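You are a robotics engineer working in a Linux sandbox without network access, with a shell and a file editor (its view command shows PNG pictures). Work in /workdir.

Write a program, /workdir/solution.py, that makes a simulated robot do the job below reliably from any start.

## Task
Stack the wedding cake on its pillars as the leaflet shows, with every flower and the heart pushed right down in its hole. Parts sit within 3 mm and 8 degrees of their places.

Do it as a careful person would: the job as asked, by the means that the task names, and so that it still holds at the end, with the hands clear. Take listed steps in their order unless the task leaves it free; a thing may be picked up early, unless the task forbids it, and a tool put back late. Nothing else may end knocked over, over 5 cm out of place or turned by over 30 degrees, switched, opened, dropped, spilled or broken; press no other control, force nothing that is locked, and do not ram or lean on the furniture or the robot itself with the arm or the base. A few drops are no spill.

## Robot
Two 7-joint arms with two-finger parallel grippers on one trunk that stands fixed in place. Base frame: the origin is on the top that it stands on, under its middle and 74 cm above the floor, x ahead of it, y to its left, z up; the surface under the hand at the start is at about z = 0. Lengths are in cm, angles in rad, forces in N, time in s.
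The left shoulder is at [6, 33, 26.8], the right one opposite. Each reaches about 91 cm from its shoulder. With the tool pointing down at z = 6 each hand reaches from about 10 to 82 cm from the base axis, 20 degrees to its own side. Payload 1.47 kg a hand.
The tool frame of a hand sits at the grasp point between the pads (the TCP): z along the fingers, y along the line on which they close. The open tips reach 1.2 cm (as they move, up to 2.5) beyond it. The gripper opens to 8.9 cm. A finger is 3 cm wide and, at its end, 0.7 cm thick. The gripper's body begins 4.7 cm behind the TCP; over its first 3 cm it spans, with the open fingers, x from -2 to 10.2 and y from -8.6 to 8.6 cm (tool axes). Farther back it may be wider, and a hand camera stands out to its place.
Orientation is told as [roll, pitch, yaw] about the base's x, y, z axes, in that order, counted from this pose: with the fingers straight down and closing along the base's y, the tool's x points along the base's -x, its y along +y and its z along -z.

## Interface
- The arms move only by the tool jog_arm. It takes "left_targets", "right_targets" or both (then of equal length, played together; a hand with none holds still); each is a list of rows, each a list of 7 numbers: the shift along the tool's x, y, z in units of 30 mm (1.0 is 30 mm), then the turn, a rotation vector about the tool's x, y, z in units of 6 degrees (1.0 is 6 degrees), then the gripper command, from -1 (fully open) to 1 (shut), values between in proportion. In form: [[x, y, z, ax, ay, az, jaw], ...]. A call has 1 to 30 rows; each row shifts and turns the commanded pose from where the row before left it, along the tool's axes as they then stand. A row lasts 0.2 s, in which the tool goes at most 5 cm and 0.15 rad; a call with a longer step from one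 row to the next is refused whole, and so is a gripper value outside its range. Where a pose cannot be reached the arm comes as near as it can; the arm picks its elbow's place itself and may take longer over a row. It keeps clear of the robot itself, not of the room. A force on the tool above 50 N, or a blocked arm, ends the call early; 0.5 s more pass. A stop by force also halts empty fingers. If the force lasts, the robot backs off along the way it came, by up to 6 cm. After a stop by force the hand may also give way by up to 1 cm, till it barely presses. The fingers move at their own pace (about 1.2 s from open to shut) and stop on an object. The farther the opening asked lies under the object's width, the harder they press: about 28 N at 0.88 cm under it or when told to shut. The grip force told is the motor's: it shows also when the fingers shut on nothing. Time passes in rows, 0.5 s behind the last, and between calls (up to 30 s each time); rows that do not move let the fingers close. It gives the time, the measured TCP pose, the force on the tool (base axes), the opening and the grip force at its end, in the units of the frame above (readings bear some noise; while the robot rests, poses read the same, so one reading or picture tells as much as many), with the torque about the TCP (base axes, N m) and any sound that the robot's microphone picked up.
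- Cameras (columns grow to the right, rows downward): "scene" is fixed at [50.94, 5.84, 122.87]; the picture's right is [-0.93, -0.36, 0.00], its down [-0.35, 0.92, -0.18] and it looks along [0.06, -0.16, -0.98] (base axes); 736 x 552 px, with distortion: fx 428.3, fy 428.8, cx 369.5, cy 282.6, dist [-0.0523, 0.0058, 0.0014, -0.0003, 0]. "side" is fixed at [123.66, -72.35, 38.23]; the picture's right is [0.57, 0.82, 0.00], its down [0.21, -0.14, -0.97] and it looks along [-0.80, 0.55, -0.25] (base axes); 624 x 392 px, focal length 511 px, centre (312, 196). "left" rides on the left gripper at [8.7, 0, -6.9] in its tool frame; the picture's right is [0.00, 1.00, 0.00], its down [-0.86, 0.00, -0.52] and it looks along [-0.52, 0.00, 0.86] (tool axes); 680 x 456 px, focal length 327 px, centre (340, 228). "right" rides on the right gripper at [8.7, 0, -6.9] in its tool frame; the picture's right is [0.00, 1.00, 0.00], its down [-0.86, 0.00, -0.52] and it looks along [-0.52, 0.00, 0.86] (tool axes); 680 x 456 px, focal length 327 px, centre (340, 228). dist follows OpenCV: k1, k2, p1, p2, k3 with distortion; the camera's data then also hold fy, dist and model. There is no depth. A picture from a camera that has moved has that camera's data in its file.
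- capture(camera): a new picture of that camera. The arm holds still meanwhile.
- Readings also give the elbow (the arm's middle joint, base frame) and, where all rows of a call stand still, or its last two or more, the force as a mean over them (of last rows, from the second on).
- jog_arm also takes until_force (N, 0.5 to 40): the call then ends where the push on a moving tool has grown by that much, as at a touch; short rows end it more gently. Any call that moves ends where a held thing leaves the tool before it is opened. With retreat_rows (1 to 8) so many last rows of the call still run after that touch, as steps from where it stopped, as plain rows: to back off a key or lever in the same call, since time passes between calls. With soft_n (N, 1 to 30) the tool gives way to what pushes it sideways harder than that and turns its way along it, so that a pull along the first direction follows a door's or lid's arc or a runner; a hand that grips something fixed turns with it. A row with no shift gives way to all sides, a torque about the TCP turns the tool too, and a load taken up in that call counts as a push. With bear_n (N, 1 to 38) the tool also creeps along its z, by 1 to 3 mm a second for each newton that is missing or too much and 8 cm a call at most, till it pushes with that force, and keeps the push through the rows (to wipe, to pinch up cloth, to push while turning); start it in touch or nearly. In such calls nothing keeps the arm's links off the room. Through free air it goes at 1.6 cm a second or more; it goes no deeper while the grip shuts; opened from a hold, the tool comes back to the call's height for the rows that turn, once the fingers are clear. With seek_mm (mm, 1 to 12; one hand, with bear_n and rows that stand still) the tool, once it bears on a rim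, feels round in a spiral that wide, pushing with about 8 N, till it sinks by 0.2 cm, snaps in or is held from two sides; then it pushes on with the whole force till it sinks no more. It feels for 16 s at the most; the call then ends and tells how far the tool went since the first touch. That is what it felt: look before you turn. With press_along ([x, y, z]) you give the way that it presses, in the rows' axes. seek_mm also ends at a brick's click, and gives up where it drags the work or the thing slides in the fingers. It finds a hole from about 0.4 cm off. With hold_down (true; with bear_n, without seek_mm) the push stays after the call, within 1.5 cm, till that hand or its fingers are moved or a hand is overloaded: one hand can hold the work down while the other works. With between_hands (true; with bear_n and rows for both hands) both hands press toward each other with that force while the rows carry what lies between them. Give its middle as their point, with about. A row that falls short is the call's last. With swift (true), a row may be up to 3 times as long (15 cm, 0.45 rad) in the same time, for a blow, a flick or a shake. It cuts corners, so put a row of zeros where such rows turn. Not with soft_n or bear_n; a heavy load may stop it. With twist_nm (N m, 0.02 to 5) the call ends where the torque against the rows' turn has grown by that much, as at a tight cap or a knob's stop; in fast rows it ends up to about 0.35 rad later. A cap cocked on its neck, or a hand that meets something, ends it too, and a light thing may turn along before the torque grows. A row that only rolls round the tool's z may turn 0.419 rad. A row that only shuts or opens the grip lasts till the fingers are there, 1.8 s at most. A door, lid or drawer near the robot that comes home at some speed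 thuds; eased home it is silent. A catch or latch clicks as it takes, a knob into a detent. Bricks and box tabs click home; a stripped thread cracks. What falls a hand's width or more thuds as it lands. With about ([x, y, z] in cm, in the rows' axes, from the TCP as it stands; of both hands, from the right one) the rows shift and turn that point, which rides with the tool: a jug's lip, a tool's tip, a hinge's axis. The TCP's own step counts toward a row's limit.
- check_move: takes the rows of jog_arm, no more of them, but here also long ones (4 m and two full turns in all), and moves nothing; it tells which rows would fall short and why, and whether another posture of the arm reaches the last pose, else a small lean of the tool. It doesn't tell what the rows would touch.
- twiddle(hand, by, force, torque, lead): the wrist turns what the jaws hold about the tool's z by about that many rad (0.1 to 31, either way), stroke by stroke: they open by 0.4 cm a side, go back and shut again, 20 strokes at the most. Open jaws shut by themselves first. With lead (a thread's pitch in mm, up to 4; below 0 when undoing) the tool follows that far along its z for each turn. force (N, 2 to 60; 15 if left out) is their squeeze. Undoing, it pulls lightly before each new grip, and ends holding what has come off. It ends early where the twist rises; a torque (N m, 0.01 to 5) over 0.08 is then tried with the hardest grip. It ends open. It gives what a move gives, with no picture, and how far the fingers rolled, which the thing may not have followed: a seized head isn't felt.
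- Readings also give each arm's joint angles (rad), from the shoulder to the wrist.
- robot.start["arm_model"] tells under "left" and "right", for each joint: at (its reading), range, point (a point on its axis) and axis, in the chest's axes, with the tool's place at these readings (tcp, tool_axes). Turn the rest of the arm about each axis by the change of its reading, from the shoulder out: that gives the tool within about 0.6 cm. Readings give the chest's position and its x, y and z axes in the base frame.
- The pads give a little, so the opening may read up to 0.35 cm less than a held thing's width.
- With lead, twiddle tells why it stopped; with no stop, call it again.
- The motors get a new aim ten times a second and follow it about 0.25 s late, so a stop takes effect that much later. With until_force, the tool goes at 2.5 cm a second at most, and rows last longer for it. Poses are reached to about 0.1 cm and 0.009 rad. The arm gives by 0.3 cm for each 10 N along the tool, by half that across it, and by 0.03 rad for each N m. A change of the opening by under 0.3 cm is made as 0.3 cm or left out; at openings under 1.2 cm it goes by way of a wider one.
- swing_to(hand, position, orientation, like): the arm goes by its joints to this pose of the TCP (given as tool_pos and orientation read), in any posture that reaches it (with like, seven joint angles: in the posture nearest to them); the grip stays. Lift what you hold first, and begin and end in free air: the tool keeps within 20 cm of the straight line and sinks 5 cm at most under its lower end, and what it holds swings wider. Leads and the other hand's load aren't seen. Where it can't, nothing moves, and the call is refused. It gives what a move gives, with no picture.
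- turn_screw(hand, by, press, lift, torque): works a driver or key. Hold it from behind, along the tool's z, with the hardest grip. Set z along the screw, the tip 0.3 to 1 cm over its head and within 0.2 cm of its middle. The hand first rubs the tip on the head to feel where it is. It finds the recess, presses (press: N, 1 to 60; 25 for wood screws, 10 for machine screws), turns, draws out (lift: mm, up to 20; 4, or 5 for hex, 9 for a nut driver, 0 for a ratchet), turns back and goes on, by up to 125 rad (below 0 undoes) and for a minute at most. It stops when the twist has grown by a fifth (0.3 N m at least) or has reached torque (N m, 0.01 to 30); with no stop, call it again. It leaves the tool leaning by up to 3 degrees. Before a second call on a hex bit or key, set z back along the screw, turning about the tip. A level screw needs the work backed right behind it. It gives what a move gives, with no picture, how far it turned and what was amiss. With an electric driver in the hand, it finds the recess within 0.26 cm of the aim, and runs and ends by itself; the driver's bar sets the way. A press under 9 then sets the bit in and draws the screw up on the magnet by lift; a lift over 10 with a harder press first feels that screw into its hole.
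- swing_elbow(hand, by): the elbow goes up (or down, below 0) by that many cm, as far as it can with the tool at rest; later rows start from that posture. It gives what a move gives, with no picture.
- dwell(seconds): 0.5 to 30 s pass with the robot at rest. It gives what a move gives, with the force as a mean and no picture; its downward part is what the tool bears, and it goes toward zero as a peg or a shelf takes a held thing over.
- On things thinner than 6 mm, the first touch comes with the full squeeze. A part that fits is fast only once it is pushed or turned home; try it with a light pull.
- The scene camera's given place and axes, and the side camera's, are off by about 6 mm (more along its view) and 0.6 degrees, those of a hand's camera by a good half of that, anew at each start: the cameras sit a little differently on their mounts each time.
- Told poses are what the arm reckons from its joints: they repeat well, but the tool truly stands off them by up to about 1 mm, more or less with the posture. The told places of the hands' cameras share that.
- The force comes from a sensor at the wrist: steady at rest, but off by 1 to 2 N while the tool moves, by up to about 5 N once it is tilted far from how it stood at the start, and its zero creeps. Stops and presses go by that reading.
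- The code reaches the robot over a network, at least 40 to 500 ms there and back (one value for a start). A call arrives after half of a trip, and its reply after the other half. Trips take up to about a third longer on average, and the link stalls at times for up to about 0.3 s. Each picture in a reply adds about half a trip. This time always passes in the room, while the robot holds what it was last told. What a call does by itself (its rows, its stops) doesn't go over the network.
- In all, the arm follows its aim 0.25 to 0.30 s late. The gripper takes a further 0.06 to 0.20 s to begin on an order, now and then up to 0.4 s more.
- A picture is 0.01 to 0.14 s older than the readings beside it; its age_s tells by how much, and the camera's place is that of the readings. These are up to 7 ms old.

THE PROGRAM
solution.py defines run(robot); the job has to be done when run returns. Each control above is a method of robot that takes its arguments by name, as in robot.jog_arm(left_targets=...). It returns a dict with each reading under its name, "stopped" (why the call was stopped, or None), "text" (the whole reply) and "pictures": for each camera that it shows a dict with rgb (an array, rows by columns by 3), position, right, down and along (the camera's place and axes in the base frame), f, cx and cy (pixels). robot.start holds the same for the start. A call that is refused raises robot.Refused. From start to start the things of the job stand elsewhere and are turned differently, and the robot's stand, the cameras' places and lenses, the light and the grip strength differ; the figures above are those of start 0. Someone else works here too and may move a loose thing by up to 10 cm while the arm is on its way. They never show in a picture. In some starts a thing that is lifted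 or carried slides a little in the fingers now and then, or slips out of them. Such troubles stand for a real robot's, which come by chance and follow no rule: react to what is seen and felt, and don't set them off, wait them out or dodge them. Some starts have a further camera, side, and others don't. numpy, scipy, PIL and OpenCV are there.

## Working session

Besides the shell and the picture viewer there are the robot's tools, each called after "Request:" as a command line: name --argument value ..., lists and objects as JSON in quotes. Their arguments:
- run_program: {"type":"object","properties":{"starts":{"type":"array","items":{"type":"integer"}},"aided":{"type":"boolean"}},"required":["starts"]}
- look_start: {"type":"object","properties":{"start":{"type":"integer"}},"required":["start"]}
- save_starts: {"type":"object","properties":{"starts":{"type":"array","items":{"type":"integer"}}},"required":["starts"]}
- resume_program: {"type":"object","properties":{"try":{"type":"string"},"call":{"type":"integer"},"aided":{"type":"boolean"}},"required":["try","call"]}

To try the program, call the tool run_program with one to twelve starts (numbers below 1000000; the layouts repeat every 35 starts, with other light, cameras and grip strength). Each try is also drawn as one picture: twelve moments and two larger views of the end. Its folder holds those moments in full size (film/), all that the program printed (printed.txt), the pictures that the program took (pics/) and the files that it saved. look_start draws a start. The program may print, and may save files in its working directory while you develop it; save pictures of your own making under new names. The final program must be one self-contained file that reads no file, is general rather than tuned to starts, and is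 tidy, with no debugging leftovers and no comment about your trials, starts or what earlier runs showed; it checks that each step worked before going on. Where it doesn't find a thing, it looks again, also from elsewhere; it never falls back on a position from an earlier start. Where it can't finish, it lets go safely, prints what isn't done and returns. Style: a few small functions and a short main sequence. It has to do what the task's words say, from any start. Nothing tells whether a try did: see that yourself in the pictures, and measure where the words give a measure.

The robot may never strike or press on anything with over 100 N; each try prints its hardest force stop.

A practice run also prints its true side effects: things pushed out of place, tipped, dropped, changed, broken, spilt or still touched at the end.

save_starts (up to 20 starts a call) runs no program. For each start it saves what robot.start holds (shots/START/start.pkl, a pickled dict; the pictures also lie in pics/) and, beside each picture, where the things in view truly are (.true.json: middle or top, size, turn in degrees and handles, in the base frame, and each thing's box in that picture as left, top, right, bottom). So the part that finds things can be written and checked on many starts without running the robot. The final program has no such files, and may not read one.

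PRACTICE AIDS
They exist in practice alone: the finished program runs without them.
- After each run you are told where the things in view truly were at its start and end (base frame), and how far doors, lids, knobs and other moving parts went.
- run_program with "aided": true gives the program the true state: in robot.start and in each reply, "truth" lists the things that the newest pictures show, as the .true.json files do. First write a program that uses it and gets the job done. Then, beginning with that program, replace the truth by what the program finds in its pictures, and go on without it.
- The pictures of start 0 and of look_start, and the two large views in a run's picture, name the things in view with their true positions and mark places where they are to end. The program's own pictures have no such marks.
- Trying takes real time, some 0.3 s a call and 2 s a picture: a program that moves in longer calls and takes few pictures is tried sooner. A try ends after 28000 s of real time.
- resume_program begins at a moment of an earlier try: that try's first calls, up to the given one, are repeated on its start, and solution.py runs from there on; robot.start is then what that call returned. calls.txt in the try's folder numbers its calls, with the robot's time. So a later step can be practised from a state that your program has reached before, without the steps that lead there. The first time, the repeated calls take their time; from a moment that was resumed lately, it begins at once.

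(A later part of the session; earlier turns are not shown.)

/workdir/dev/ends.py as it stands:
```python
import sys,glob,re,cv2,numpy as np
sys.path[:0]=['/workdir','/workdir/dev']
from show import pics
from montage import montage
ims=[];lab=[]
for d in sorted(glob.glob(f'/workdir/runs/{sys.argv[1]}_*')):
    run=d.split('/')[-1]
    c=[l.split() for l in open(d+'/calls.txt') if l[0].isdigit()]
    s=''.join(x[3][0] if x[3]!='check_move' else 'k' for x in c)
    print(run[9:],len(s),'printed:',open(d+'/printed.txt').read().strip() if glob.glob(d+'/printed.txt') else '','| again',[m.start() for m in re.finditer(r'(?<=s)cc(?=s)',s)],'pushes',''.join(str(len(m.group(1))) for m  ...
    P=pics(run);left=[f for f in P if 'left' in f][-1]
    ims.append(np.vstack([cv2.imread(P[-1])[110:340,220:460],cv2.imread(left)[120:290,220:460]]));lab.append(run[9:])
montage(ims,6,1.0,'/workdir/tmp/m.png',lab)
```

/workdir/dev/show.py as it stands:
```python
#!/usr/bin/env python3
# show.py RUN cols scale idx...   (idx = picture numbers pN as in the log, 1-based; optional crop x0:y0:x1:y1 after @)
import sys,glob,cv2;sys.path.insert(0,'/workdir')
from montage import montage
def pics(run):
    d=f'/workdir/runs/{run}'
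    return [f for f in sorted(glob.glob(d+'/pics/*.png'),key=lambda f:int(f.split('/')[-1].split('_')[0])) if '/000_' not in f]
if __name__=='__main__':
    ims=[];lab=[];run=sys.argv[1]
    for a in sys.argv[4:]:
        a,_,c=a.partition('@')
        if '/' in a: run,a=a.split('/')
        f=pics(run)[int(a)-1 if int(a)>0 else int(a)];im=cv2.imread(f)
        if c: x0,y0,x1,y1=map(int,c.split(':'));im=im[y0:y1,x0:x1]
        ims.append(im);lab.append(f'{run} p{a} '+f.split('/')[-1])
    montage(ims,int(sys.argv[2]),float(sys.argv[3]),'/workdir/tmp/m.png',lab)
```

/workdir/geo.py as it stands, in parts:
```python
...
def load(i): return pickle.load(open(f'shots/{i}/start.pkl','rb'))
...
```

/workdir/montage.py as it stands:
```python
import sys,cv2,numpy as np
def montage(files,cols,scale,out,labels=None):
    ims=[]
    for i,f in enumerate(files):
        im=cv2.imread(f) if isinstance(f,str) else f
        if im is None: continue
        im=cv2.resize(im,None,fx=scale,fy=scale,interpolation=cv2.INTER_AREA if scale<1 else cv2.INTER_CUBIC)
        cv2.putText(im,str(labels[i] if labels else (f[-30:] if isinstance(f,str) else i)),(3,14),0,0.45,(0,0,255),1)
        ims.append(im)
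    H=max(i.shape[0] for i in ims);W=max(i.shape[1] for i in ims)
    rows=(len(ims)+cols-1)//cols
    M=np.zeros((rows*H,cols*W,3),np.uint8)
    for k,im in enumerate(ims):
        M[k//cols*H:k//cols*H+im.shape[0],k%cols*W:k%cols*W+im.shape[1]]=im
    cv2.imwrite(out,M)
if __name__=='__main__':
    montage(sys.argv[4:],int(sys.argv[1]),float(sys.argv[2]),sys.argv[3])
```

View /workdir/tmp/m.png

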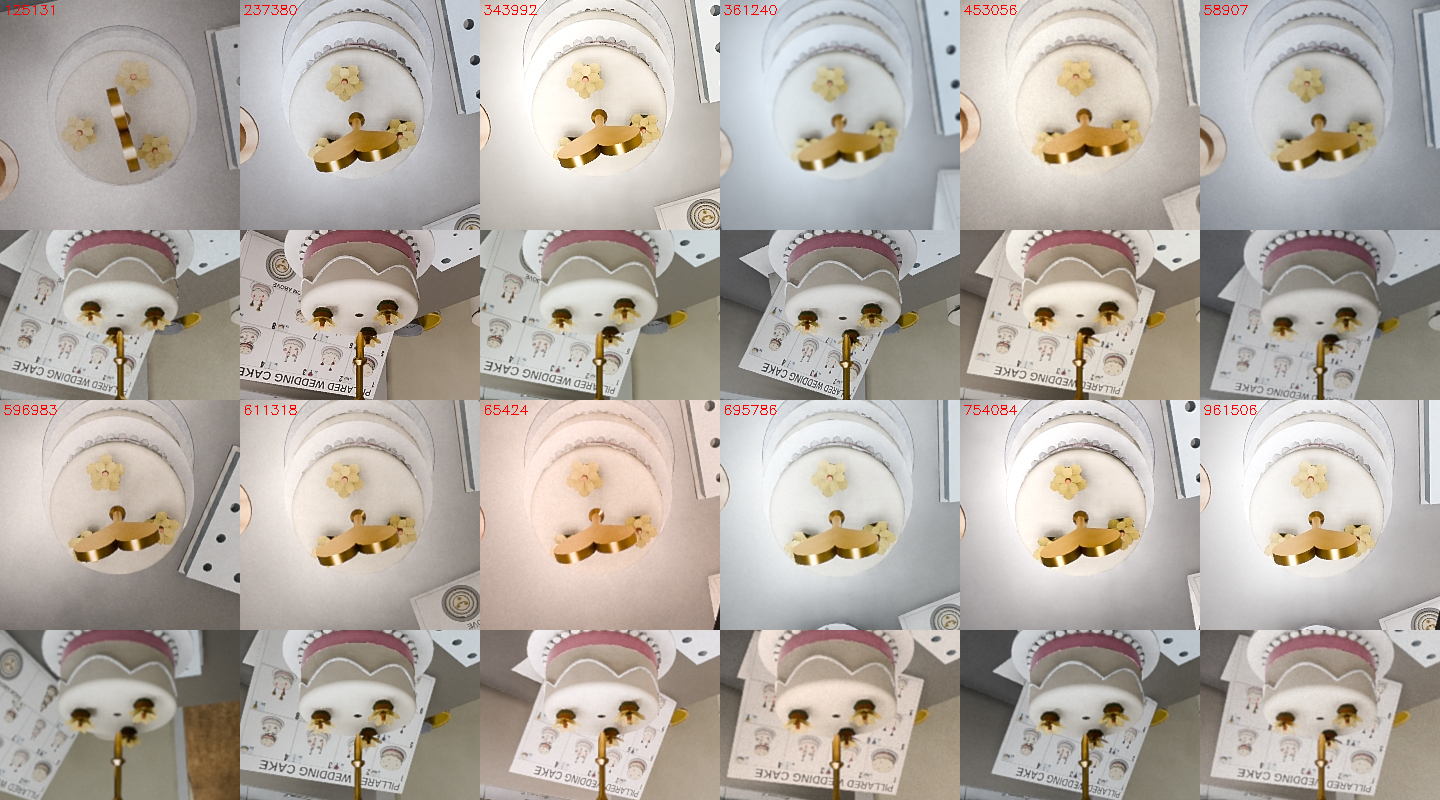

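View /workdir/runs/036_start961506/film.png

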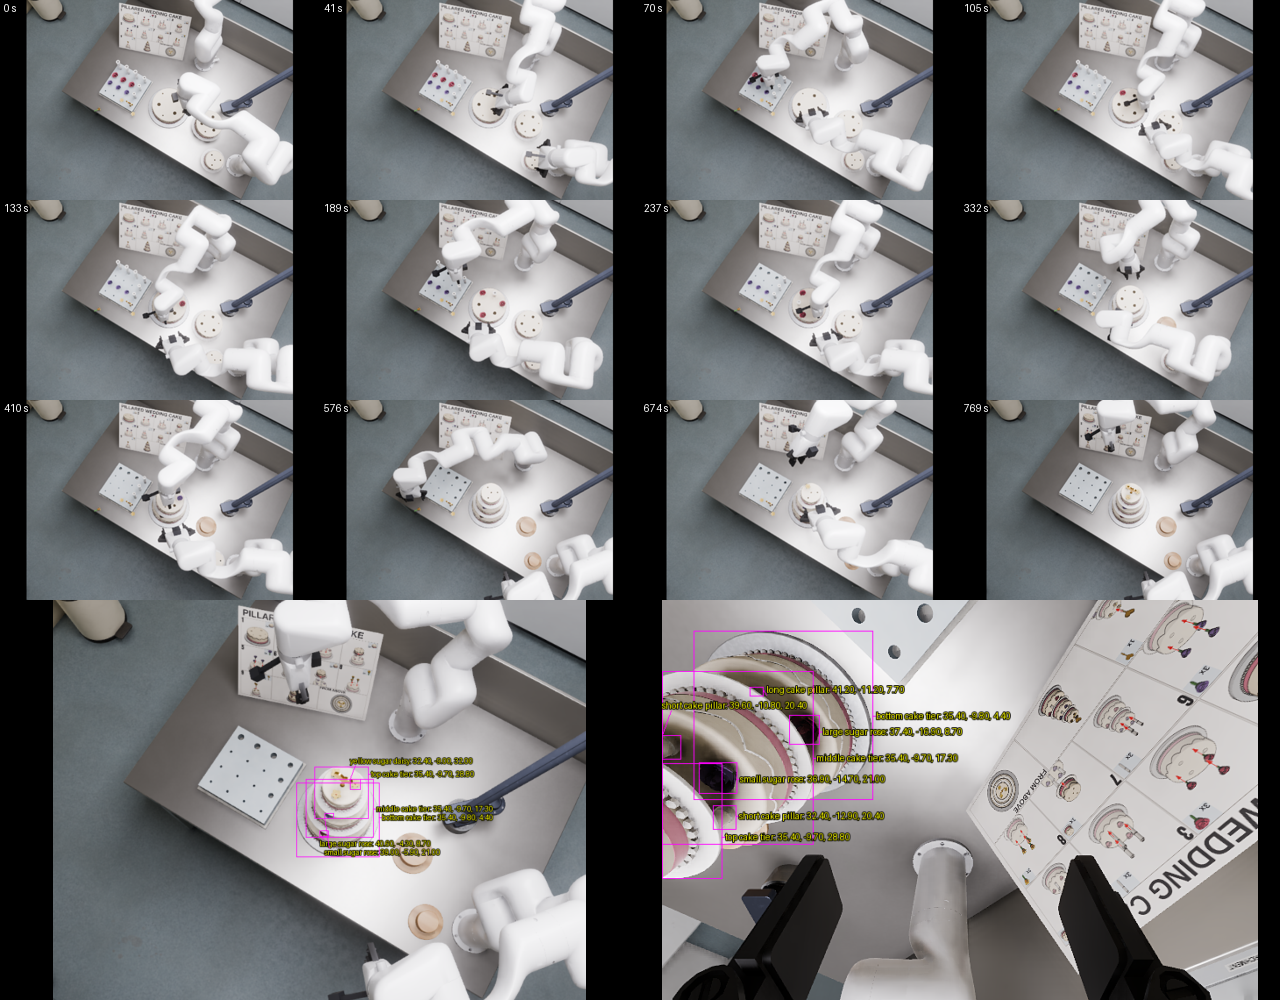

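Request:
run_program --starts '[530895,342458,482254,431295,488768,314049,605464,101921,954068,940909,35462,902396]'

```text
start 530895: the program ran to its end; ended at 732 s after 392 calls; force stops 0; side effects: none; picture: runs/037_start530895/film.png
truly, at the start (base frame, cm): bottom cake tier middle [44.1, -7.8, 4.4], turned -138.0 degrees; large sugar rose middle [69.4, -36.6, 3.6], turned 135.0 degrees; large sugar rose middle [65.2, -32.4, 3.6], turned 135.0 degrees; large sugar rose middle [61.0, -28.1, 3.6], turned 135.0 degrees; long cake pillar middle [65.5, -40.6, 7.4], turned 135.0 degrees; long cake pillar middle [61.2, -36.3, 7.4], turned 135.0 degrees; long cake pillar middle [57.0, -32.1, 7.4], turned 135.0 degrees; middle cake tier middle [20.6, 8.7, 7.0], turned 132.0 degrees; small sugar rose middle [73.4, -32.7, 3.4], turned 135.0 degrees; small sugar rose middle [69.2, -28.4, 3.4], turned 135.0 degrees; small sugar rose middle [64.9, -24.2, 3.4], turned 135.0 degrees; short cake pillar middle [60.7, -19.9, 6.6], turned 135.0 degrees; short cake pillar middle [56.7, -23.9, 6.6], turned 135.0 degrees; short cake pillar middle [52.7, -27.9, 6.6], turned 135.0 degrees; top cake tier middle [24.2, 28.7, 6.7], turned 132.0 degrees; yellow sugar daisy middle [77.4, -28.7, 3.2], turned 135.0 degrees
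truly, at the end (base frame, cm): bottom cake tier middle [44.1, -7.8, 4.4], turned -138.0 degrees; large sugar rose middle [39.1, -2.2, 8.7], turned 136.0 degrees; large sugar rose middle [51.5, -6.3, 8.7], turned 136.0 degrees; large sugar rose middle [41.7, -14.9, 8.7], turned 136.0 degrees; long cake pillar middle [46.1, -2.1, 7.8], turned 134.0 degrees; long cake pillar middle [38.2, -9.0, 7.7], turned 135.0 degrees; long cake pillar middle [48.1, -12.3, 7.7], turned 135.0 degrees; middle cake tier middle [44.1, -7.8, 17.3], turned -138.0 degrees; small sugar rose middle [40.7, -4.0, 21.0], turned 136.0 degrees; small sugar rose middle [49.2, -6.7, 21.0], turned 139.0 degrees; small sugar rose middle [42.6, -12.8, 21.0], turned 136.0 degrees; short cake pillar middle [45.4, -3.7, 20.4], turned 135.0 degrees; short cake pillar middle [39.9, -8.7, 20.4], turned 119.0 degrees; short cake pillar middle [47.0, -11.0, 20.4], turned 119.0 degrees; top cake tier middle [44.1, -7.9, 28.8], turned 102.0 degrees; yellow sugar daisy middle [42.1, -5.6, 32.0], turned 138.0 degrees

start 342458: the program ran to its end; ended at 536 s after 301 calls; force stops 0; side effects: none; picture: runs/037_start342458/film.png
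truly, at the start (base frame, cm): bottom cake tier middle [43.6, -10.9, 4.4], turned 135.0 degrees; large sugar rose middle [65.9, -40.2, 3.6], turned 135.0 degrees; large sugar rose middle [61.7, -35.9, 3.6], turned 135.0 degrees; large sugar rose middle [57.4, -31.7, 3.6], turned 135.0 degrees; long cake pillar middle [61.9, -44.1, 7.4], turned 135.0 degrees; long cake pillar middle [57.7, -39.9, 7.4], turned 135.0 degrees; long cake pillar middle [53.5, -35.6, 7.4], turned 135.0 degrees; middle cake tier middle [19.2, 2.6, 7.0], turned 136.0 degrees; small sugar rose middle [69.9, -36.2, 3.4], turned 135.0 degrees; small sugar rose middle [65.6, -32.0, 3.4], turned 135.0 degrees; small sugar rose middle [61.4, -27.7, 3.4], turned 135.0 degrees; short cake pillar middle [57.1, -23.5, 6.6], turned 135.0 degrees; short cake pillar middle [53.2, -27.4, 6.6], turned 135.0 degrees; short cake pillar middle [49.2, -31.4, 6.6], turned 135.0 degrees; top cake tier middle [21.2, 22.8, 6.7], turned 136.0 degrees; yellow sugar daisy middle [79.5, -23.7, 2.0], turned 136.0 degrees
truly, at the end (base frame, cm): bottom cake tier middle [43.6, -10.9, 4.4], turned 135.0 degrees; large sugar rose middle [48.8, -5.5, 8.7], turned 137.0 degrees; large sugar rose middle [36.4, -8.9, 8.7], turned 135.0 degrees; large sugar rose middle [45.6, -18.1, 8.7], turned 135.0 degrees; long cake pillar middle [42.0, -5.1, 7.8], turned 135.0 degrees; long cake pillar middle [49.4, -12.4, 7.8], turned 134.0 degrees; long cake pillar middle [39.3, -15.1, 7.8], turned 136.0 degrees; middle cake tier middle [43.6, -10.8, 17.3], turned 135.0 degrees; small sugar rose middle [47.3, -7.1, 21.0], turned 135.0 degrees; small sugar rose middle [38.6, -9.5, 21.0], turned 136.0 degrees; small sugar rose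 middle [44.9, -15.8, 21.0], turned 135.0 degrees; short cake pillar middle [42.5, -6.6, 20.5], turned 149.0 degrees; short cake pillar middle [47.8, -11.8, 20.5], turned 151.0 degrees; short cake pillar middle [40.6, -13.8, 20.5], turned 150.0 degrees; top cake tier middle [-15.9, -5.4, 0.4], turned 103.0 degrees; yellow sugar daisy middle [79.5, -23.7, 2.0], turned 136.0 degrees
Stopped: the top tier is not in sight.
Not done: the top tier is not on its pillars.
Not done: the top tier lacks daisy, daisy, daisy, heart.

start 482254: the program ran to its end; ended at 690 s after 374 calls; force stops 0; side effects: none; picture: runs/037_start482254/film.png
truly, at the start (base frame, cm): bottom cake tier middle [47.1, -6.0, 4.4], turned 139.0 degrees; large sugar rose middle [69.4, -36.6, 3.6], turned 135.0 degrees; large sugar rose middle [65.2, -32.4, 3.6], turned 135.0 degrees; large sugar rose middle [61.0, -28.1, 3.6], turned 135.0 degrees; long cake pillar middle [65.5, -40.6, 7.4], turned 135.0 degrees; long cake pillar middle [61.2, -36.3, 7.4], turned 135.0 degrees; long cake pillar middle [57.0, -32.1, 7.4], turned 135.0 degrees; middle cake tier middle [23.0, 6.5, 7.0], turned 135.0 degrees; small sugar rose middle [73.4, -32.7, 3.4], turned 135.0 degrees; small sugar rose middle [69.2, -28.4, 3.4], turned 135.0 degrees; small sugar rose middle [64.9, -24.2, 3.4], turned 135.0 degrees; short cake pillar middle [60.7, -19.9, 6.6], turned 135.0 degrees; short cake pillar middle [56.7, -23.9, 6.6], turned 135.0 degrees; short cake pillar middle [52.7, -27.9, 6.6], turned 135.0 degrees; top cake tier middle [25.5, 26.6, 6.7], turned 135.0 degrees; yellow sugar daisy middle [77.4, -28.7, 3.2], turned 135.0 degrees
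truly, at the end (base frame, cm): bottom cake tier middle [47.1, -6.0, 4.4], turned 139.0 degrees; large sugar rose middle [51.9, -0.3, 8.7], turned 136.0 degrees; large sugar rose middle [39.7, -4.6, 8.7], turned 136.0 degrees; large sugar rose middle [49.6, -13.1, 8.7], turned 135.0 degrees; long cake pillar middle [45.1, -0.4, 7.7], turned 136.0 degrees; long cake pillar middle [53.0, -7.1, 7.8], turned 135.0 degrees; long cake pillar middle [43.2, -10.6, 7.7], turned 135.0 degrees; middle cake tier middle [47.0, -6.0, 17.3], turned 139.0 degrees; small sugar rose middle [50.4, -2.0, 21.0], turned 135.0 degrees; small sugar rose middle [41.9, -5.0, 21.0], turned 136.0 degrees; small sugar rose middle [48.7, -10.9, 21.0], turned 136.0 degrees; short cake pillar middle [45.6, -1.9, 20.4], turned 151.0 degrees; short cake pillar middle [51.3, -6.7, 20.4], turned 151.0 degrees; short cake pillar middle [44.3, -9.2, 20.4], turned 153.0 degrees; top cake tier middle [47.0, -6.0, 28.8], turned 140.0 degrees; yellow sugar daisy middle [49.0, -3.6, 32.0], turned 138.0 degrees

start 431295: the program ran to its end; ended at 588 s after 383 calls; force stops 0; side effects: none; picture: runs/037_start431295/film.png
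truly, at the start (base frame, cm): bottom cake tier middle [51.4, -4.2, 4.4], turned 136.0 degrees; large sugar rose middle [69.4, -36.6, 3.6], turned 135.0 degrees; large sugar rose middle [65.2, -32.4, 3.6], turned 135.0 degrees; large sugar rose middle [61.0, -28.1, 3.6], turned 135.0 degrees; long cake pillar middle [65.5, -40.6, 7.4], turned 135.0 degrees; long cake pillar middle [61.2, -36.3, 7.4], turned 135.0 degrees; long cake pillar middle [57.0, -32.1, 7.4], turned 135.0 degrees; middle cake tier middle [24.4, 7.6, 7.0], turned 139.0 degrees; small sugar rose middle [73.4, -32.7, 3.4], turned 135.0 degrees; small sugar rose middle [69.2, -28.4, 3.4], turned 135.0 degrees; small sugar rose middle [64.9, -24.2, 3.4], turned 135.0 degrees; short cake pillar middle [60.7, -19.9, 6.6], turned 135.0 degrees; short cake pillar middle [56.7, -23.9, 6.6], turned 135.0 degrees; short cake pillar middle [52.8, -27.9, 6.6], turned 135.0 degrees; top cake tier middle [25.4, 27.9, 6.7], turned 139.0 degrees; yellow sugar daisy middle [77.4, -28.7, 3.2], turned 135.0 degrees
truly, at the end (base frame, cm): bottom cake tier middle [51.4, -4.2, 4.4], turned 136.0 degrees; large sugar rose middle [56.6, 1.2, 8.7], turned 136.0 degrees; large sugar rose middle [44.1, -2.3, 8.7], turned 136.0 degrees; large sugar rose middle [53.4, -11.4, 8.7], turned 135.0 degrees; long cake pillar middle [49.8, 1.6, 7.7], turned 134.0 degrees; long cake pillar middle [57.2, -5.7, 7.8], turned 134.0 degrees; long cake pillar middle [47.2, -8.5, 7.7], turned 135.0 degrees; middle cake tier middle [51.3, -4.2, 17.3], turned 136.0 degrees; small sugar rose middle [55.0, -0.5, 21.0], turned 136.0 degrees; small sugar rose middle [46.3, -2.9, 21.0], turned 141.0 degrees; small sugar rose middle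 [52.7, -9.2, 21.0], turned 136.0 degrees; short cake pillar middle [50.2, 0.0, 20.4], turned 151.0 degrees; short cake pillar middle [55.5, -5.2, 20.4], turned 151.0 degrees; short cake pillar middle [48.4, -7.2, 20.4], turned 151.0 degrees; top cake tier middle [51.4, -4.2, 28.8], turned 136.0 degrees; yellow sugar daisy middle [53.5, -2.0, 32.0], turned 137.0 degrees

start 488768: the program ran to its end; ended at 617 s after 375 calls; force stops 0; side effects: none; picture: runs/037_start488768/film.png
truly, at the start (base frame, cm): bottom cake tier middle [42.7, -10.0, 4.4], turned 133.0 degrees; large sugar rose middle [69.4, -36.6, 3.6], turned 135.0 degrees; large sugar rose middle [65.2, -32.4, 3.6], turned 135.0 degrees; large sugar rose middle [61.0, -28.1, 3.6], turned 135.0 degrees; long cake pillar middle [65.5, -40.6, 7.4], turned 135.0 degrees; long cake pillar middle [61.2, -36.3, 7.4], turned 135.0 degrees; long cake pillar middle [57.0, -32.1, 7.4], turned 135.0 degrees; middle cake tier middle [22.8, 6.7, 7.0], turned 137.0 degrees; small sugar rose middle [62.4, -43.9, 2.2], turned 154.0 degrees; small sugar rose middle [69.2, -28.4, 3.4], turned 135.0 degrees; small sugar rose middle [64.9, -24.2, 3.4], turned 135.0 degrees; short cake pillar middle [60.7, -19.9, 6.6], turned 135.0 degrees; short cake pillar middle [56.7, -23.9, 6.6], turned 135.0 degrees; short cake pillar middle [52.7, -27.9, 6.6], turned 135.0 degrees; top cake tier middle [24.6, 26.9, 6.7], turned 137.0 degrees; yellow sugar daisy middle [77.4, -28.7, 3.2], turned 135.0 degrees
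truly, at the end (base frame, cm): bottom cake tier middle [42.7, -10.0, 4.4], turned 133.0 degrees; large sugar rose middle [48.2, -4.9, 8.7], turned 135.0 degrees; large sugar rose middle [35.5, -7.8, 8.7], turned 135.0 degrees; large sugar rose middle [44.4, -17.3, 8.7], turned 139.0 degrees; long cake pillar middle [41.4, -4.1, 7.7], turned 129.0 degrees; long cake pillar middle [48.5, -11.7, 7.7], turned 127.0 degrees; long cake pillar middle [38.3, -14.1, 7.7], turned 134.0 degrees; middle cake tier middle [42.8, -9.9, 17.3], turned 133.0 degrees; small sugar rose middle [44.0, -15.0, 21.0], turned 108.0 degrees; small sugar rose middle [46.6, -6.4, 21.0], turned 136.0 degrees; small sugar rose middle [37.8, -8.5, 21.0], turned 144.0 degrees; short cake pillar middle [41.8, -5.8, 20.4], turned 135.0 degrees; short cake pillar middle [46.9, -11.2, 20.4], turned 150.0 degrees; short cake pillar middle [39.6, -12.9, 20.4], turned 150.0 degrees; top cake tier middle [42.7, -9.9, 28.8], turned 134.0 degrees; yellow sugar daisy middle [45.0, -7.8, 32.0], turned 136.0 degrees

start 314049: the program ran to its end; ended at 656 s after 379 calls; force stops 0; side effects: none; picture: runs/037_start314049/film.png
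truly, at the start (base frame, cm): bottom cake tier middle [44.7, -9.9, 4.4], turned 137.0 degrees; large sugar rose middle [65.9, -40.2, 3.6], turned 135.0 degrees; large sugar rose middle [61.7, -35.9, 3.6], turned 135.0 degrees; large sugar rose middle [57.4, -31.7, 3.6], turned 135.0 degrees; long cake pillar middle [61.9, -44.1, 7.4], turned 135.0 degrees; long cake pillar middle [57.7, -39.9, 7.4], turned 135.0 degrees; long cake pillar middle [53.5, -35.6, 7.4], turned 135.0 degrees; middle cake tier middle [19.0, 4.0, 7.0], turned 139.0 degrees; small sugar rose middle [69.9, -36.2, 3.4], turned 135.0 degrees; small sugar rose middle [65.6, -32.0, 3.4], turned 135.0 degrees; small sugar rose middle [61.4, -27.7, 3.4], turned 135.0 degrees; short cake pillar middle [57.1, -23.5, 6.6], turned 135.0 degrees; short cake pillar middle [53.2, -27.4, 6.6], turned 135.0 degrees; short cake pillar middle [49.2, -31.4, 6.6], turned 135.0 degrees; top cake tier middle [19.9, 24.3, 6.7], turned 139.0 degrees; yellow sugar daisy middle [73.8, -32.2, 3.2], turned 135.0 degrees
truly, at the end (base frame, cm): bottom cake tier middle [44.7, -9.9, 4.4], turned 137.0 degrees; large sugar rose middle [49.8, -4.3, 8.7], turned 135.0 degrees; large sugar rose middle [37.5, -8.2, 8.7], turned 137.0 degrees; large sugar rose middle [47.0, -17.0, 8.7], turned 136.0 degrees; long cake pillar middle [42.9, -4.1, 7.7], turned 135.0 degrees; long cake pillar middle [50.6, -11.2, 7.8], turned 135.0 degrees; long cake pillar middle [40.7, -14.3, 7.7], turned 136.0 degrees; middle cake tier middle [44.7, -9.8, 17.3], turned 137.0 degrees; small sugar rose middle [48.3, -6.0, 21.0], turned 137.0 degrees; small sugar rose middle [39.6, -8.7, 21.0], turned 136.0 degrees; small sugar rose middle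 [46.3, -14.8, 21.0], turned 137.0 degrees; short cake pillar middle [43.4, -5.7, 20.4], turned 150.0 degrees; short cake pillar middle [48.9, -10.8, 20.4], turned 151.0 degrees; short cake pillar middle [41.7, -13.0, 20.4], turned 150.0 degrees; top cake tier middle [44.6, -9.9, 28.8], turned 138.0 degrees; yellow sugar daisy middle [46.7, -7.5, 32.0], turned 136.0 degrees

start 605464: the program ran to its end; ended at 640 s after 354 calls; force stops 0; side effects: none; picture: runs/037_start605464/film.png
truly, at the start (base frame, cm): bottom cake tier middle [47.2, -7.6, 4.4], turned 132.0 degrees; large sugar rose middle [69.4, -36.6, 3.6], turned 135.0 degrees; large sugar rose middle [65.2, -32.4, 3.6], turned 135.0 degrees; large sugar rose middle [61.0, -28.1, 3.6], turned 135.0 degrees; long cake pillar middle [65.5, -40.6, 7.4], turned 135.0 degrees; long cake pillar middle [61.2, -36.3, 7.4], turned 135.0 degrees; long cake pillar middle [57.0, -32.1, 7.4], turned 135.0 degrees; middle cake tier middle [23.5, 7.3, 7.0], turned 141.0 degrees; small sugar rose middle [73.4, -32.7, 3.4], turned 135.0 degrees; small sugar rose middle [69.2, -28.4, 3.4], turned 135.0 degrees; small sugar rose middle [64.9, -24.2, 3.4], turned 135.0 degrees; short cake pillar middle [60.7, -19.9, 6.6], turned 135.0 degrees; short cake pillar middle [56.7, -23.9, 6.6], turned 135.0 degrees; short cake pillar middle [52.7, -27.9, 6.6], turned 135.0 degrees; top cake tier middle [24.0, 27.6, 6.7], turned 141.0 degrees; yellow sugar daisy middle [77.4, -28.7, 3.2], turned 135.0 degrees
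truly, at the end (base frame, cm): bottom cake tier middle [47.2, -7.6, 4.4], turned 132.0 degrees; large sugar rose middle [52.8, -2.6, 8.7], turned 135.0 degrees; large sugar rose middle [40.1, -5.2, 8.7], turned 136.0 degrees; large sugar rose middle [48.7, -14.9, 8.7], turned 135.0 degrees; long cake pillar middle [46.0, -1.7, 7.7], turned 135.0 degrees; long cake pillar middle [52.9, -9.5, 7.7], turned 135.0 degrees; long cake pillar middle [42.7, -11.6, 7.7], turned 135.0 degrees; middle cake tier middle [47.2, -7.6, 17.3], turned 132.0 degrees; small sugar rose middle [51.1, -4.1, 21.0], turned 136.0 degrees; small sugar rose middle [42.3, -6.0, 21.0], turned 135.0 degrees; small sugar rose middle [48.3, -12.7, 21.0], turned 142.0 degrees; short cake pillar middle [46.3, -3.4, 20.4], turned 135.0 degrees; short cake pillar middle [51.3, -9.0, 20.4], turned 149.0 degrees; short cake pillar middle [44.0, -10.4, 20.4], turned 150.0 degrees; top cake tier middle [47.2, -7.6, 28.8], turned 132.0 degrees; yellow sugar daisy middle [49.6, -5.5, 32.0], turned 137.0 degrees

start 101921: the program ran to its end; ended at 655 s after 417 calls; force stops 0; side effects: none; picture: runs/037_start101921/film.png
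truly, at the start (base frame, cm): bottom cake tier middle [44.5, -8.7, 4.4], turned 127.0 degrees; large sugar rose middle [69.4, -36.6, 3.6], turned 135.0 degrees; large sugar rose middle [65.2, -32.4, 3.6], turned 135.0 degrees; large sugar rose middle [61.0, -28.1, 3.6], turned 135.0 degrees; long cake pillar middle [65.5, -40.6, 7.4], turned 135.0 degrees; long cake pillar middle [61.2, -36.3, 7.4], turned 135.0 degrees; long cake pillar middle [57.0, -32.1, 7.4], turned 135.0 degrees; middle cake tier middle [21.4, 9.2, 7.0], turned 133.0 degrees; small sugar rose middle [73.4, -32.7, 3.4], turned 135.0 degrees; small sugar rose middle [69.2, -28.4, 3.4], turned 135.0 degrees; small sugar rose middle [64.9, -24.2, 3.4], turned 135.0 degrees; short cake pillar middle [60.7, -19.9, 6.6], turned 135.0 degrees; short cake pillar middle [56.7, -23.9, 6.6], turned 135.0 degrees; short cake pillar middle [52.7, -27.9, 6.6], turned 135.0 degrees; top cake tier middle [24.4, 29.3, 6.7], turned 133.0 degrees; yellow sugar daisy middle [77.4, -28.7, 3.2], turned 135.0 degrees
truly, at the end (base frame, cm): bottom cake tier middle [44.5, -8.7, 4.4], turned 127.0 degrees; large sugar rose middle [50.4, -4.2, 8.7], turned 136.0 degrees; large sugar rose middle [37.6, -5.8, 8.7], turned 136.0 degrees; large sugar rose middle [45.4, -16.1, 8.7], turned 141.0 degrees; long cake pillar middle [43.8, -2.8, 7.7], turned 136.0 degrees; long cake pillar middle [50.1, -11.1, 7.8], turned 136.0 degrees; long cake pillar middle [39.7, -12.3, 7.7], turned 134.0 degrees; middle cake tier middle [44.5, -8.7, 17.3], turned 127.0 degrees; small sugar rose middle [48.6, -5.6, 21.0], turned 141.0 degrees; small sugar rose middle [39.7, -6.7, 21.0], turned 143.0 degrees; small sugar rose middle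 [45.1, -13.9, 21.0], turned 137.0 degrees; short cake pillar middle [44.0, -4.4, 20.4], turned 135.0 degrees; short cake pillar middle [48.5, -10.3, 20.4], turned 136.0 degrees; short cake pillar middle [41.1, -11.3, 20.4], turned 136.0 degrees; top cake tier middle [44.5, -8.7, 28.8], turned 127.0 degrees; yellow sugar daisy middle [46.9, -6.9, 32.0], turned 144.0 degrees

start 954068: the program ran to its end; ended at 612 s after 349 calls; force stops 0; side effects: none; picture: runs/037_start954068/film.png
truly, at the start (base frame, cm): bottom cake tier middle [50.4, -3.8, 4.4], turned -139.0 degrees; large sugar rose middle [69.4, -36.6, 3.6], turned 135.0 degrees; large sugar rose middle [65.2, -32.4, 3.6], turned 135.0 degrees; large sugar rose middle [61.0, -28.1, 3.6], turned 135.0 degrees; long cake pillar middle [65.5, -40.6, 7.4], turned 135.0 degrees; long cake pillar middle [61.2, -36.3, 7.4], turned 135.0 degrees; long cake pillar middle [57.0, -32.1, 7.4], turned 135.0 degrees; middle cake tier middle [24.5, 6.3, 7.0], turned 141.0 degrees; small sugar rose middle [73.4, -32.7, 3.4], turned 135.0 degrees; small sugar rose middle [69.2, -28.4, 3.4], turned 135.0 degrees; small sugar rose middle [64.9, -24.2, 3.4], turned 135.0 degrees; short cake pillar middle [60.7, -19.9, 6.6], turned 135.0 degrees; short cake pillar middle [56.7, -23.9, 6.6], turned 135.0 degrees; short cake pillar middle [52.7, -27.9, 6.6], turned 135.0 degrees; top cake tier middle [24.8, 26.6, 6.7], turned 141.0 degrees; yellow sugar daisy middle [77.4, -28.7, 3.2], turned 135.0 degrees
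truly, at the end (base frame, cm): bottom cake tier middle [50.4, -3.8, 4.4], turned -139.0 degrees; large sugar rose middle [45.4, 1.9, 8.7], turned 138.0 degrees; large sugar rose middle [57.7, -2.2, 8.7], turned 137.0 degrees; large sugar rose middle [48.0, -10.8, 8.7], turned 137.0 degrees; long cake pillar middle [52.3, 1.9, 7.8], turned 136.0 degrees; long cake pillar middle [44.5, -5.0, 7.7], turned 135.0 degrees; long cake pillar middle [54.3, -8.3, 7.7], turned 135.0 degrees; middle cake tier middle [50.4, -3.8, 17.3], turned -139.0 degrees; small sugar rose middle [47.0, 0.1, 21.0], turned 135.0 degrees; small sugar rose middle [55.5, -2.8, 21.0], turned 137.0 degrees; small sugar rose middle [48.7, -8.7, 21.0], turned 137.0 degrees; short cake pillar middle [51.8, 0.2, 20.4], turned 119.0 degrees; short cake pillar middle [46.2, -4.6, 20.4], turned 120.0 degrees; short cake pillar middle [53.2, -7.1, 20.4], turned 117.0 degrees; top cake tier middle [50.4, -3.8, 28.8], turned -139.0 degrees; yellow sugar daisy middle [48.4, -1.4, 32.0], turned 138.0 degrees

start 940909: the program ran to its end; ended at 591 s after 362 calls; force stops 0; side effects: none; picture: runs/037_start940909/film.png
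truly, at the start (base frame, cm): bottom cake tier middle [44.5, -9.9, 4.4], turned 139.0 degrees; large sugar rose middle [69.4, -36.6, 3.6], turned 135.0 degrees; large sugar rose middle [65.2, -32.4, 3.6], turned 135.0 degrees; large sugar rose middle [61.0, -28.1, 3.6], turned 135.0 degrees; long cake pillar middle [65.5, -40.6, 7.4], turned 135.0 degrees; long cake pillar middle [61.2, -36.3, 7.4], turned 135.0 degrees; long cake pillar middle [57.0, -32.1, 7.4], turned 135.0 degrees; middle cake tier middle [24.5, 8.0, 7.0], turned 139.0 degrees; small sugar rose middle [73.4, -32.7, 3.4], turned 135.0 degrees; small sugar rose middle [69.2, -28.4, 3.4], turned 135.0 degrees; small sugar rose middle [64.9, -24.2, 3.4], turned 135.0 degrees; short cake pillar middle [60.7, -19.9, 6.6], turned 135.0 degrees; short cake pillar middle [56.7, -23.9, 6.6], turned 135.0 degrees; short cake pillar middle [52.7, -27.9, 6.6], turned 135.0 degrees; top cake tier middle [25.5, 28.3, 6.7], turned 139.0 degrees; yellow sugar daisy middle [77.4, -28.7, 3.2], turned 135.0 degrees
truly, at the end (base frame, cm): bottom cake tier middle [44.5, -9.9, 4.4], turned 139.0 degrees; large sugar rose middle [49.4, -4.2, 8.7], turned 136.0 degrees; large sugar rose middle [37.2, -8.4, 8.7], turned 135.0 degrees; large sugar rose middle [46.9, -17.0, 8.7], turned 141.0 degrees; long cake pillar middle [42.5, -4.2, 7.7], turned 135.0 degrees; long cake pillar middle [50.4, -11.0, 7.7], turned 136.0 degrees; long cake pillar middle [40.5, -14.5, 7.7], turned 127.0 degrees; middle cake tier middle [44.5, -9.9, 17.3], turned 139.0 degrees; small sugar rose middle [48.0, -6.0, 21.0], turned 136.0 degrees; small sugar rose middle [39.5, -9.0, 21.0], turned 141.0 degrees; small sugar rose middle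 [46.3, -14.9, 21.0], turned 142.0 degrees; short cake pillar middle [43.1, -5.8, 20.4], turned 153.0 degrees; short cake pillar middle [48.7, -10.7, 20.4], turned 151.0 degrees; short cake pillar middle [41.7, -13.1, 20.4], turned 153.0 degrees; top cake tier middle [44.5, -9.9, 28.8], turned 139.0 degrees; yellow sugar daisy middle [46.5, -7.6, 32.0], turned 135.0 degrees

start 35462: the program ran to its end; ended at 620 s after 367 calls; force stops 0; side effects: none; picture: runs/037_start35462/film.png
truly, at the start (base frame, cm): bottom cake tier middle [43.6, -8.2, 4.4], turned 136.0 degrees; large sugar rose middle [69.4, -36.6, 3.6], turned 135.0 degrees; large sugar rose middle [65.2, -32.4, 3.6], turned 135.0 degrees; large sugar rose middle [61.0, -28.1, 3.6], turned 135.0 degrees; long cake pillar middle [65.5, -40.6, 7.4], turned 135.0 degrees; long cake pillar middle [61.2, -36.3, 7.4], turned 135.0 degrees; long cake pillar middle [57.0, -32.1, 7.4], turned 135.0 degrees; middle cake tier middle [22.5, 5.9, 7.0], turned 132.0 degrees; small sugar rose middle [73.4, -32.7, 3.4], turned 135.0 degrees; small sugar rose middle [69.2, -28.4, 3.4], turned 135.0 degrees; small sugar rose middle [64.9, -24.2, 3.4], turned 135.0 degrees; short cake pillar middle [60.7, -19.9, 6.6], turned 135.0 degrees; short cake pillar middle [56.7, -23.9, 6.6], turned 135.0 degrees; short cake pillar middle [52.7, -27.9, 6.6], turned 135.0 degrees; top cake tier middle [26.0, 25.9, 6.7], turned 132.0 degrees; yellow sugar daisy middle [77.4, -28.7, 3.2], turned 135.0 degrees
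truly, at the end (base frame, cm): bottom cake tier middle [43.6, -8.2, 4.4], turned 136.0 degrees; large sugar rose middle [48.8, -2.9, 8.7], turned 136.0 degrees; large sugar rose middle [36.3, -6.4, 8.7], turned 136.0 degrees; large sugar rose middle [45.7, -15.4, 8.7], turned 136.0 degrees; long cake pillar middle [41.9, -2.4, 7.7], turned 136.0 degrees; long cake pillar middle [49.4, -9.7, 7.7], turned 135.0 degrees; long cake pillar middle [39.4, -12.5, 7.8], turned 135.0 degrees; middle cake tier middle [43.6, -8.2, 17.3], turned 136.0 degrees; small sugar rose middle [47.3, -4.4, 21.0], turned 135.0 degrees; small sugar rose middle [38.6, -6.9, 21.0], turned 135.0 degrees; small sugar rose middle [45.1, -13.1, 21.0], turned 138.0 degrees; short cake pillar middle [42.4, -4.0, 20.4], turned 151.0 degrees; short cake pillar middle [47.8, -9.2, 20.4], turned 150.0 degrees; short cake pillar middle [40.6, -11.3, 20.4], turned 104.0 degrees; top cake tier middle [43.7, -8.2, 28.8], turned 136.0 degrees; yellow sugar daisy middle [45.9, -5.9, 32.0], turned 137.0 degrees

start 902396: the program ran to its end; ended at 641 s after 366 calls; force stops 0; side effects: none; picture: runs/037_start902396/film.png
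truly, at the start (base frame, cm): bottom cake tier middle [46.9, -7.7, 4.4], turned 135.0 degrees; large sugar rose middle [69.4, -36.6, 3.6], turned 135.0 degrees; large sugar rose middle [65.2, -32.4, 3.6], turned 135.0 degrees; large sugar rose middle [61.0, -28.1, 3.6], turned 135.0 degrees; long cake pillar middle [65.5, -40.6, 7.4], turned 135.0 degrees; long cake pillar middle [61.2, -36.3, 7.4], turned 135.0 degrees; long cake pillar middle [57.0, -32.1, 7.4], turned 135.0 degrees; middle cake tier middle [23.1, 6.1, 7.0], turned 139.0 degrees; small sugar rose middle [73.4, -32.7, 3.4], turned 135.0 degrees; small sugar rose middle [69.2, -28.4, 3.4], turned 135.0 degrees; small sugar rose middle [64.9, -24.2, 3.4], turned 135.0 degrees; short cake pillar middle [60.7, -19.9, 6.6], turned 135.0 degrees; short cake pillar middle [56.7, -23.9, 6.6], turned 135.0 degrees; short cake pillar middle [52.7, -27.9, 6.6], turned 135.0 degrees; top cake tier middle [24.1, 26.4, 6.7], turned 139.0 degrees; yellow sugar daisy middle [77.4, -28.7, 3.2], turned 135.0 degrees
truly, at the end (base frame, cm): bottom cake tier middle [46.9, -7.7, 4.4], turned 135.0 degrees; large sugar rose middle [52.1, -2.4, 8.7], turned 136.0 degrees; large sugar rose middle [39.6, -5.8, 8.7], turned 136.0 degrees; large sugar rose middle [48.8, -14.9, 8.7], turned 136.0 degrees; long cake pillar middle [45.3, -1.9, 7.7], turned 135.0 degrees; long cake pillar middle [52.7, -9.2, 7.7], turned 136.0 degrees; long cake pillar middle [42.6, -12.0, 7.8], turned 135.0 degrees; middle cake tier middle [46.9, -7.6, 17.3], turned 135.0 degrees; small sugar rose middle [50.6, -3.9, 21.0], turned 135.0 degrees; small sugar rose middle [41.9, -6.3, 21.0], turned 135.0 degrees; small sugar rose middle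 [48.3, -12.7, 21.0], turned 135.0 degrees; short cake pillar middle [45.8, -3.5, 20.4], turned 136.0 degrees; short cake pillar middle [51.0, -8.8, 20.4], turned 150.0 degrees; short cake pillar middle [43.9, -10.7, 20.4], turned 150.0 degrees; top cake tier middle [46.9, -7.7, 28.8], turned 135.0 degrees; yellow sugar daisy middle [49.1, -5.5, 32.0], turned 136.0 degrees
```

View /workdir/runs/037_start342458/film.png

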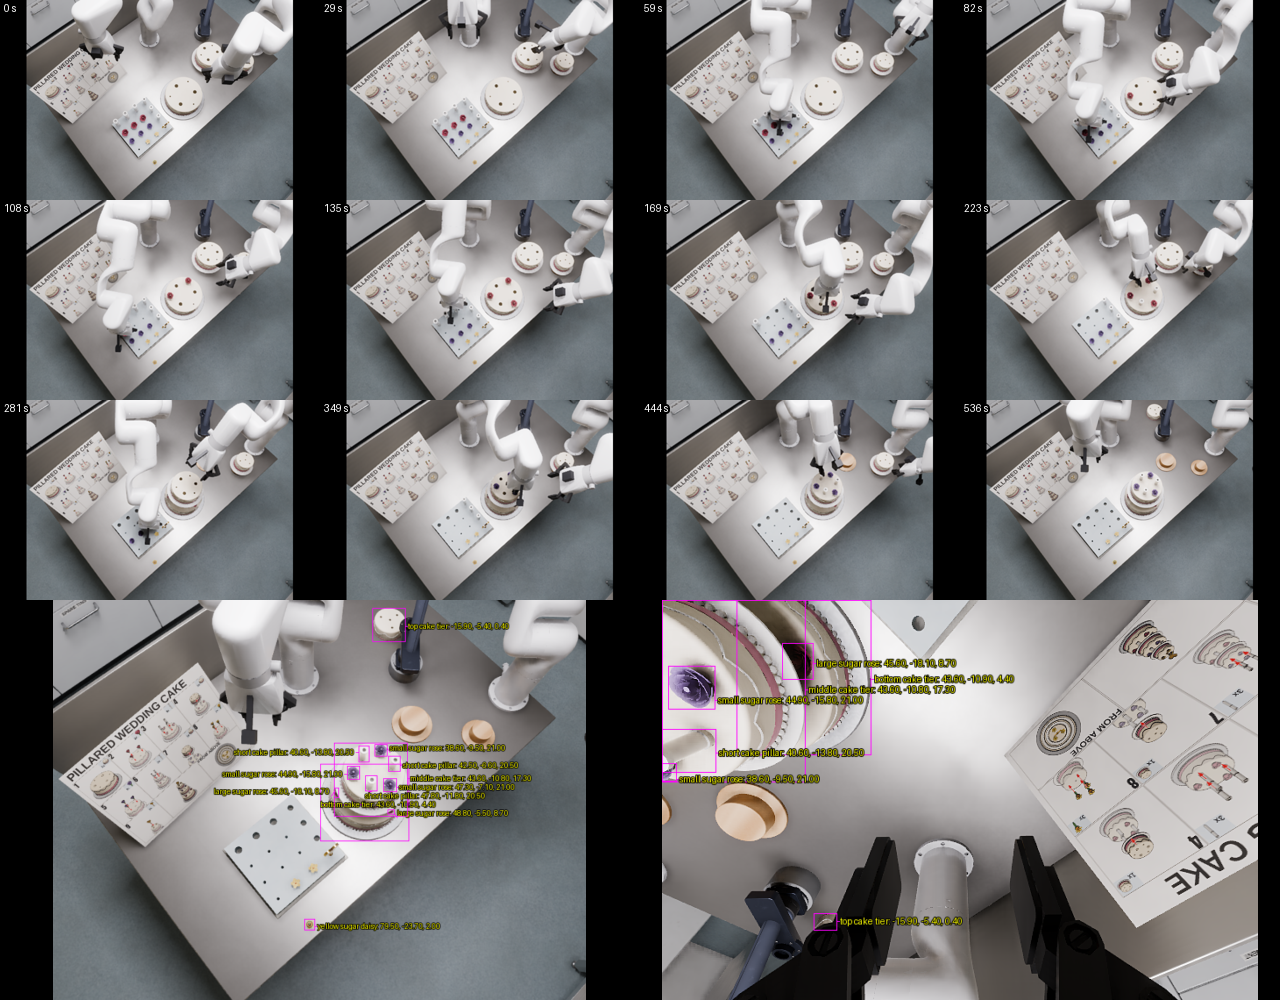

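```bash
cd /workdir; tail -45 runs/037_start342458/calls.txt | cut -c1-220; ls runs/037_start342458/pics | tail -24; ls runs/037_start342458/film; python3 dev/ends.py 037
```

```text
257 429.4 s capture
258 431.1 s jog_arm
259 432.6 s jog_arm
260 444.4 s swing_to
261 446.6 s swing_to
262 447.6 s swing_to
263 447.8 s check_move
264 447.9 s capture
265 448.2 s capture
266 452.7 s jog_arm
267 453.9 s dwell
268 455.5 s jog_arm
269 457.6 s jog_arm
270 458.8 s dwell
271 465.8 s jog_arm
272 471.5 s jog_arm
273 475.6 s jog_arm
274 477.7 s jog_arm
275 479.8 s jog_arm
276 482.1 s swing_to
277 483.8 s jog_arm
278 486.6 s swing_to
279 486.8 s capture
280 488.6 s jog_arm
281 500.2 s swing_to
282 502.9 s swing_to
283 503.1 s check_move
284 507.4 s jog_arm
285 508.6 s dwell
286 510.3 s jog_arm
287 511.8 s jog_arm
288 513.0 s dwell
289 514.0 s jog_arm
290 515.6 s jog_arm
291 517.5 s jog_arm
292 519.5 s jog_arm
293 522.2 s swing_to
294 523.7 s jog_arm
295 525.7 s swing_to
296 525.9 s capture
297 528.3 s swing_to
298 528.5 s capture
299 532.1 s swing_to
300 532.3 s capture
301 535.5 s swing_to
276_right.json
276_right.png
279_right.json
279_right.png
287_right.json
287_right.png
288_left.json
288_left.png
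293_right.json
293_right.png
296_right.json
296_right.png
304_left.json
304_left.png
305_right.json
305_right.png
320_left.json
320_left.png
338_left.json
338_left.png
341_left.json
341_left.png
343_left.json
343_left.png
00_0s.png
01_29s.png
02_59s.png
03_82s.png
04_108s.png
05_135s.png
06_169s.png
07_223s.png
08_281s.png
09_349s.png
10_444s.png
11_536s.png
101921 413 printed:  | again [] pushes 4444444464444544
314049 375 printed:  | again [231] pushes 444444444444444
342458 301 printed: Stopped: the top tier is not in sight.
Not done: the top tier is not on its pillars.
Not done: the top tier lacks daisy, daisy, daisy, heart. | again [] pushes 444554444444
35462 367 printed:  | again [] pushes 4444444444444444
431295 380 printed:  | again [307] pushes 546444444444446
482254 371 printed:  | again [295, 306] pushes 444444644444444
488768 372 printed:  | again [] pushes 4444444444444444
530895 389 printed:  | again [229] pushes 444444444444444
605464 354 printed:  | again [102] pushes 444445444444444
902396 366 printed:  | again [] pushes 4444454444444644
940909 362 printed:  | again [] pushes 4444444444444444
954068 349 printed:  | again [] pushes 4445544444444444
```

```bash
cd /workdir && python3 - <<'E'
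import sys,cv2,json
sys.path[:0]=['/workdir','/workdir/dev']
from montage import montage
d='runs/037_start342458/pics/'
names=['304_left','305_right','320_left','338_left','341_left','343_left']
montage([cv2.imread(d+n+'.png') for n in names],3,0.8,'/workdir/tmp/m2.png',names)
for n in names: 
    j=json.load(open(d+n+'.json'));print(n,{k:j[k] for k in j if k in('position','along')})
E
```

```text
304_left {'position': [35.13, 36.56, 15.41], 'along': [-0.5848, -0.5897, -0.5571]}
305_right {'position': [18.95, 20.52, 22.39], 'along': [-0.134, -0.1394, -0.9811]}
320_left {'position': [44.84, -12.54, 56.34], 'along': [-0.0536, 0.0663, -0.9964]}
338_left {'position': [45.71, -13.32, 56.31], 'along': [-0.0541, 0.0659, -0.9963]}
341_left {'position': [47.02, -11.45, 62.23], 'along': [-0.0871, -0.0085, -0.9961]}
343_left {'position': [44.36, -6.54, 74.1], 'along': [-0.002, -0.1228, -0.9924]}
```

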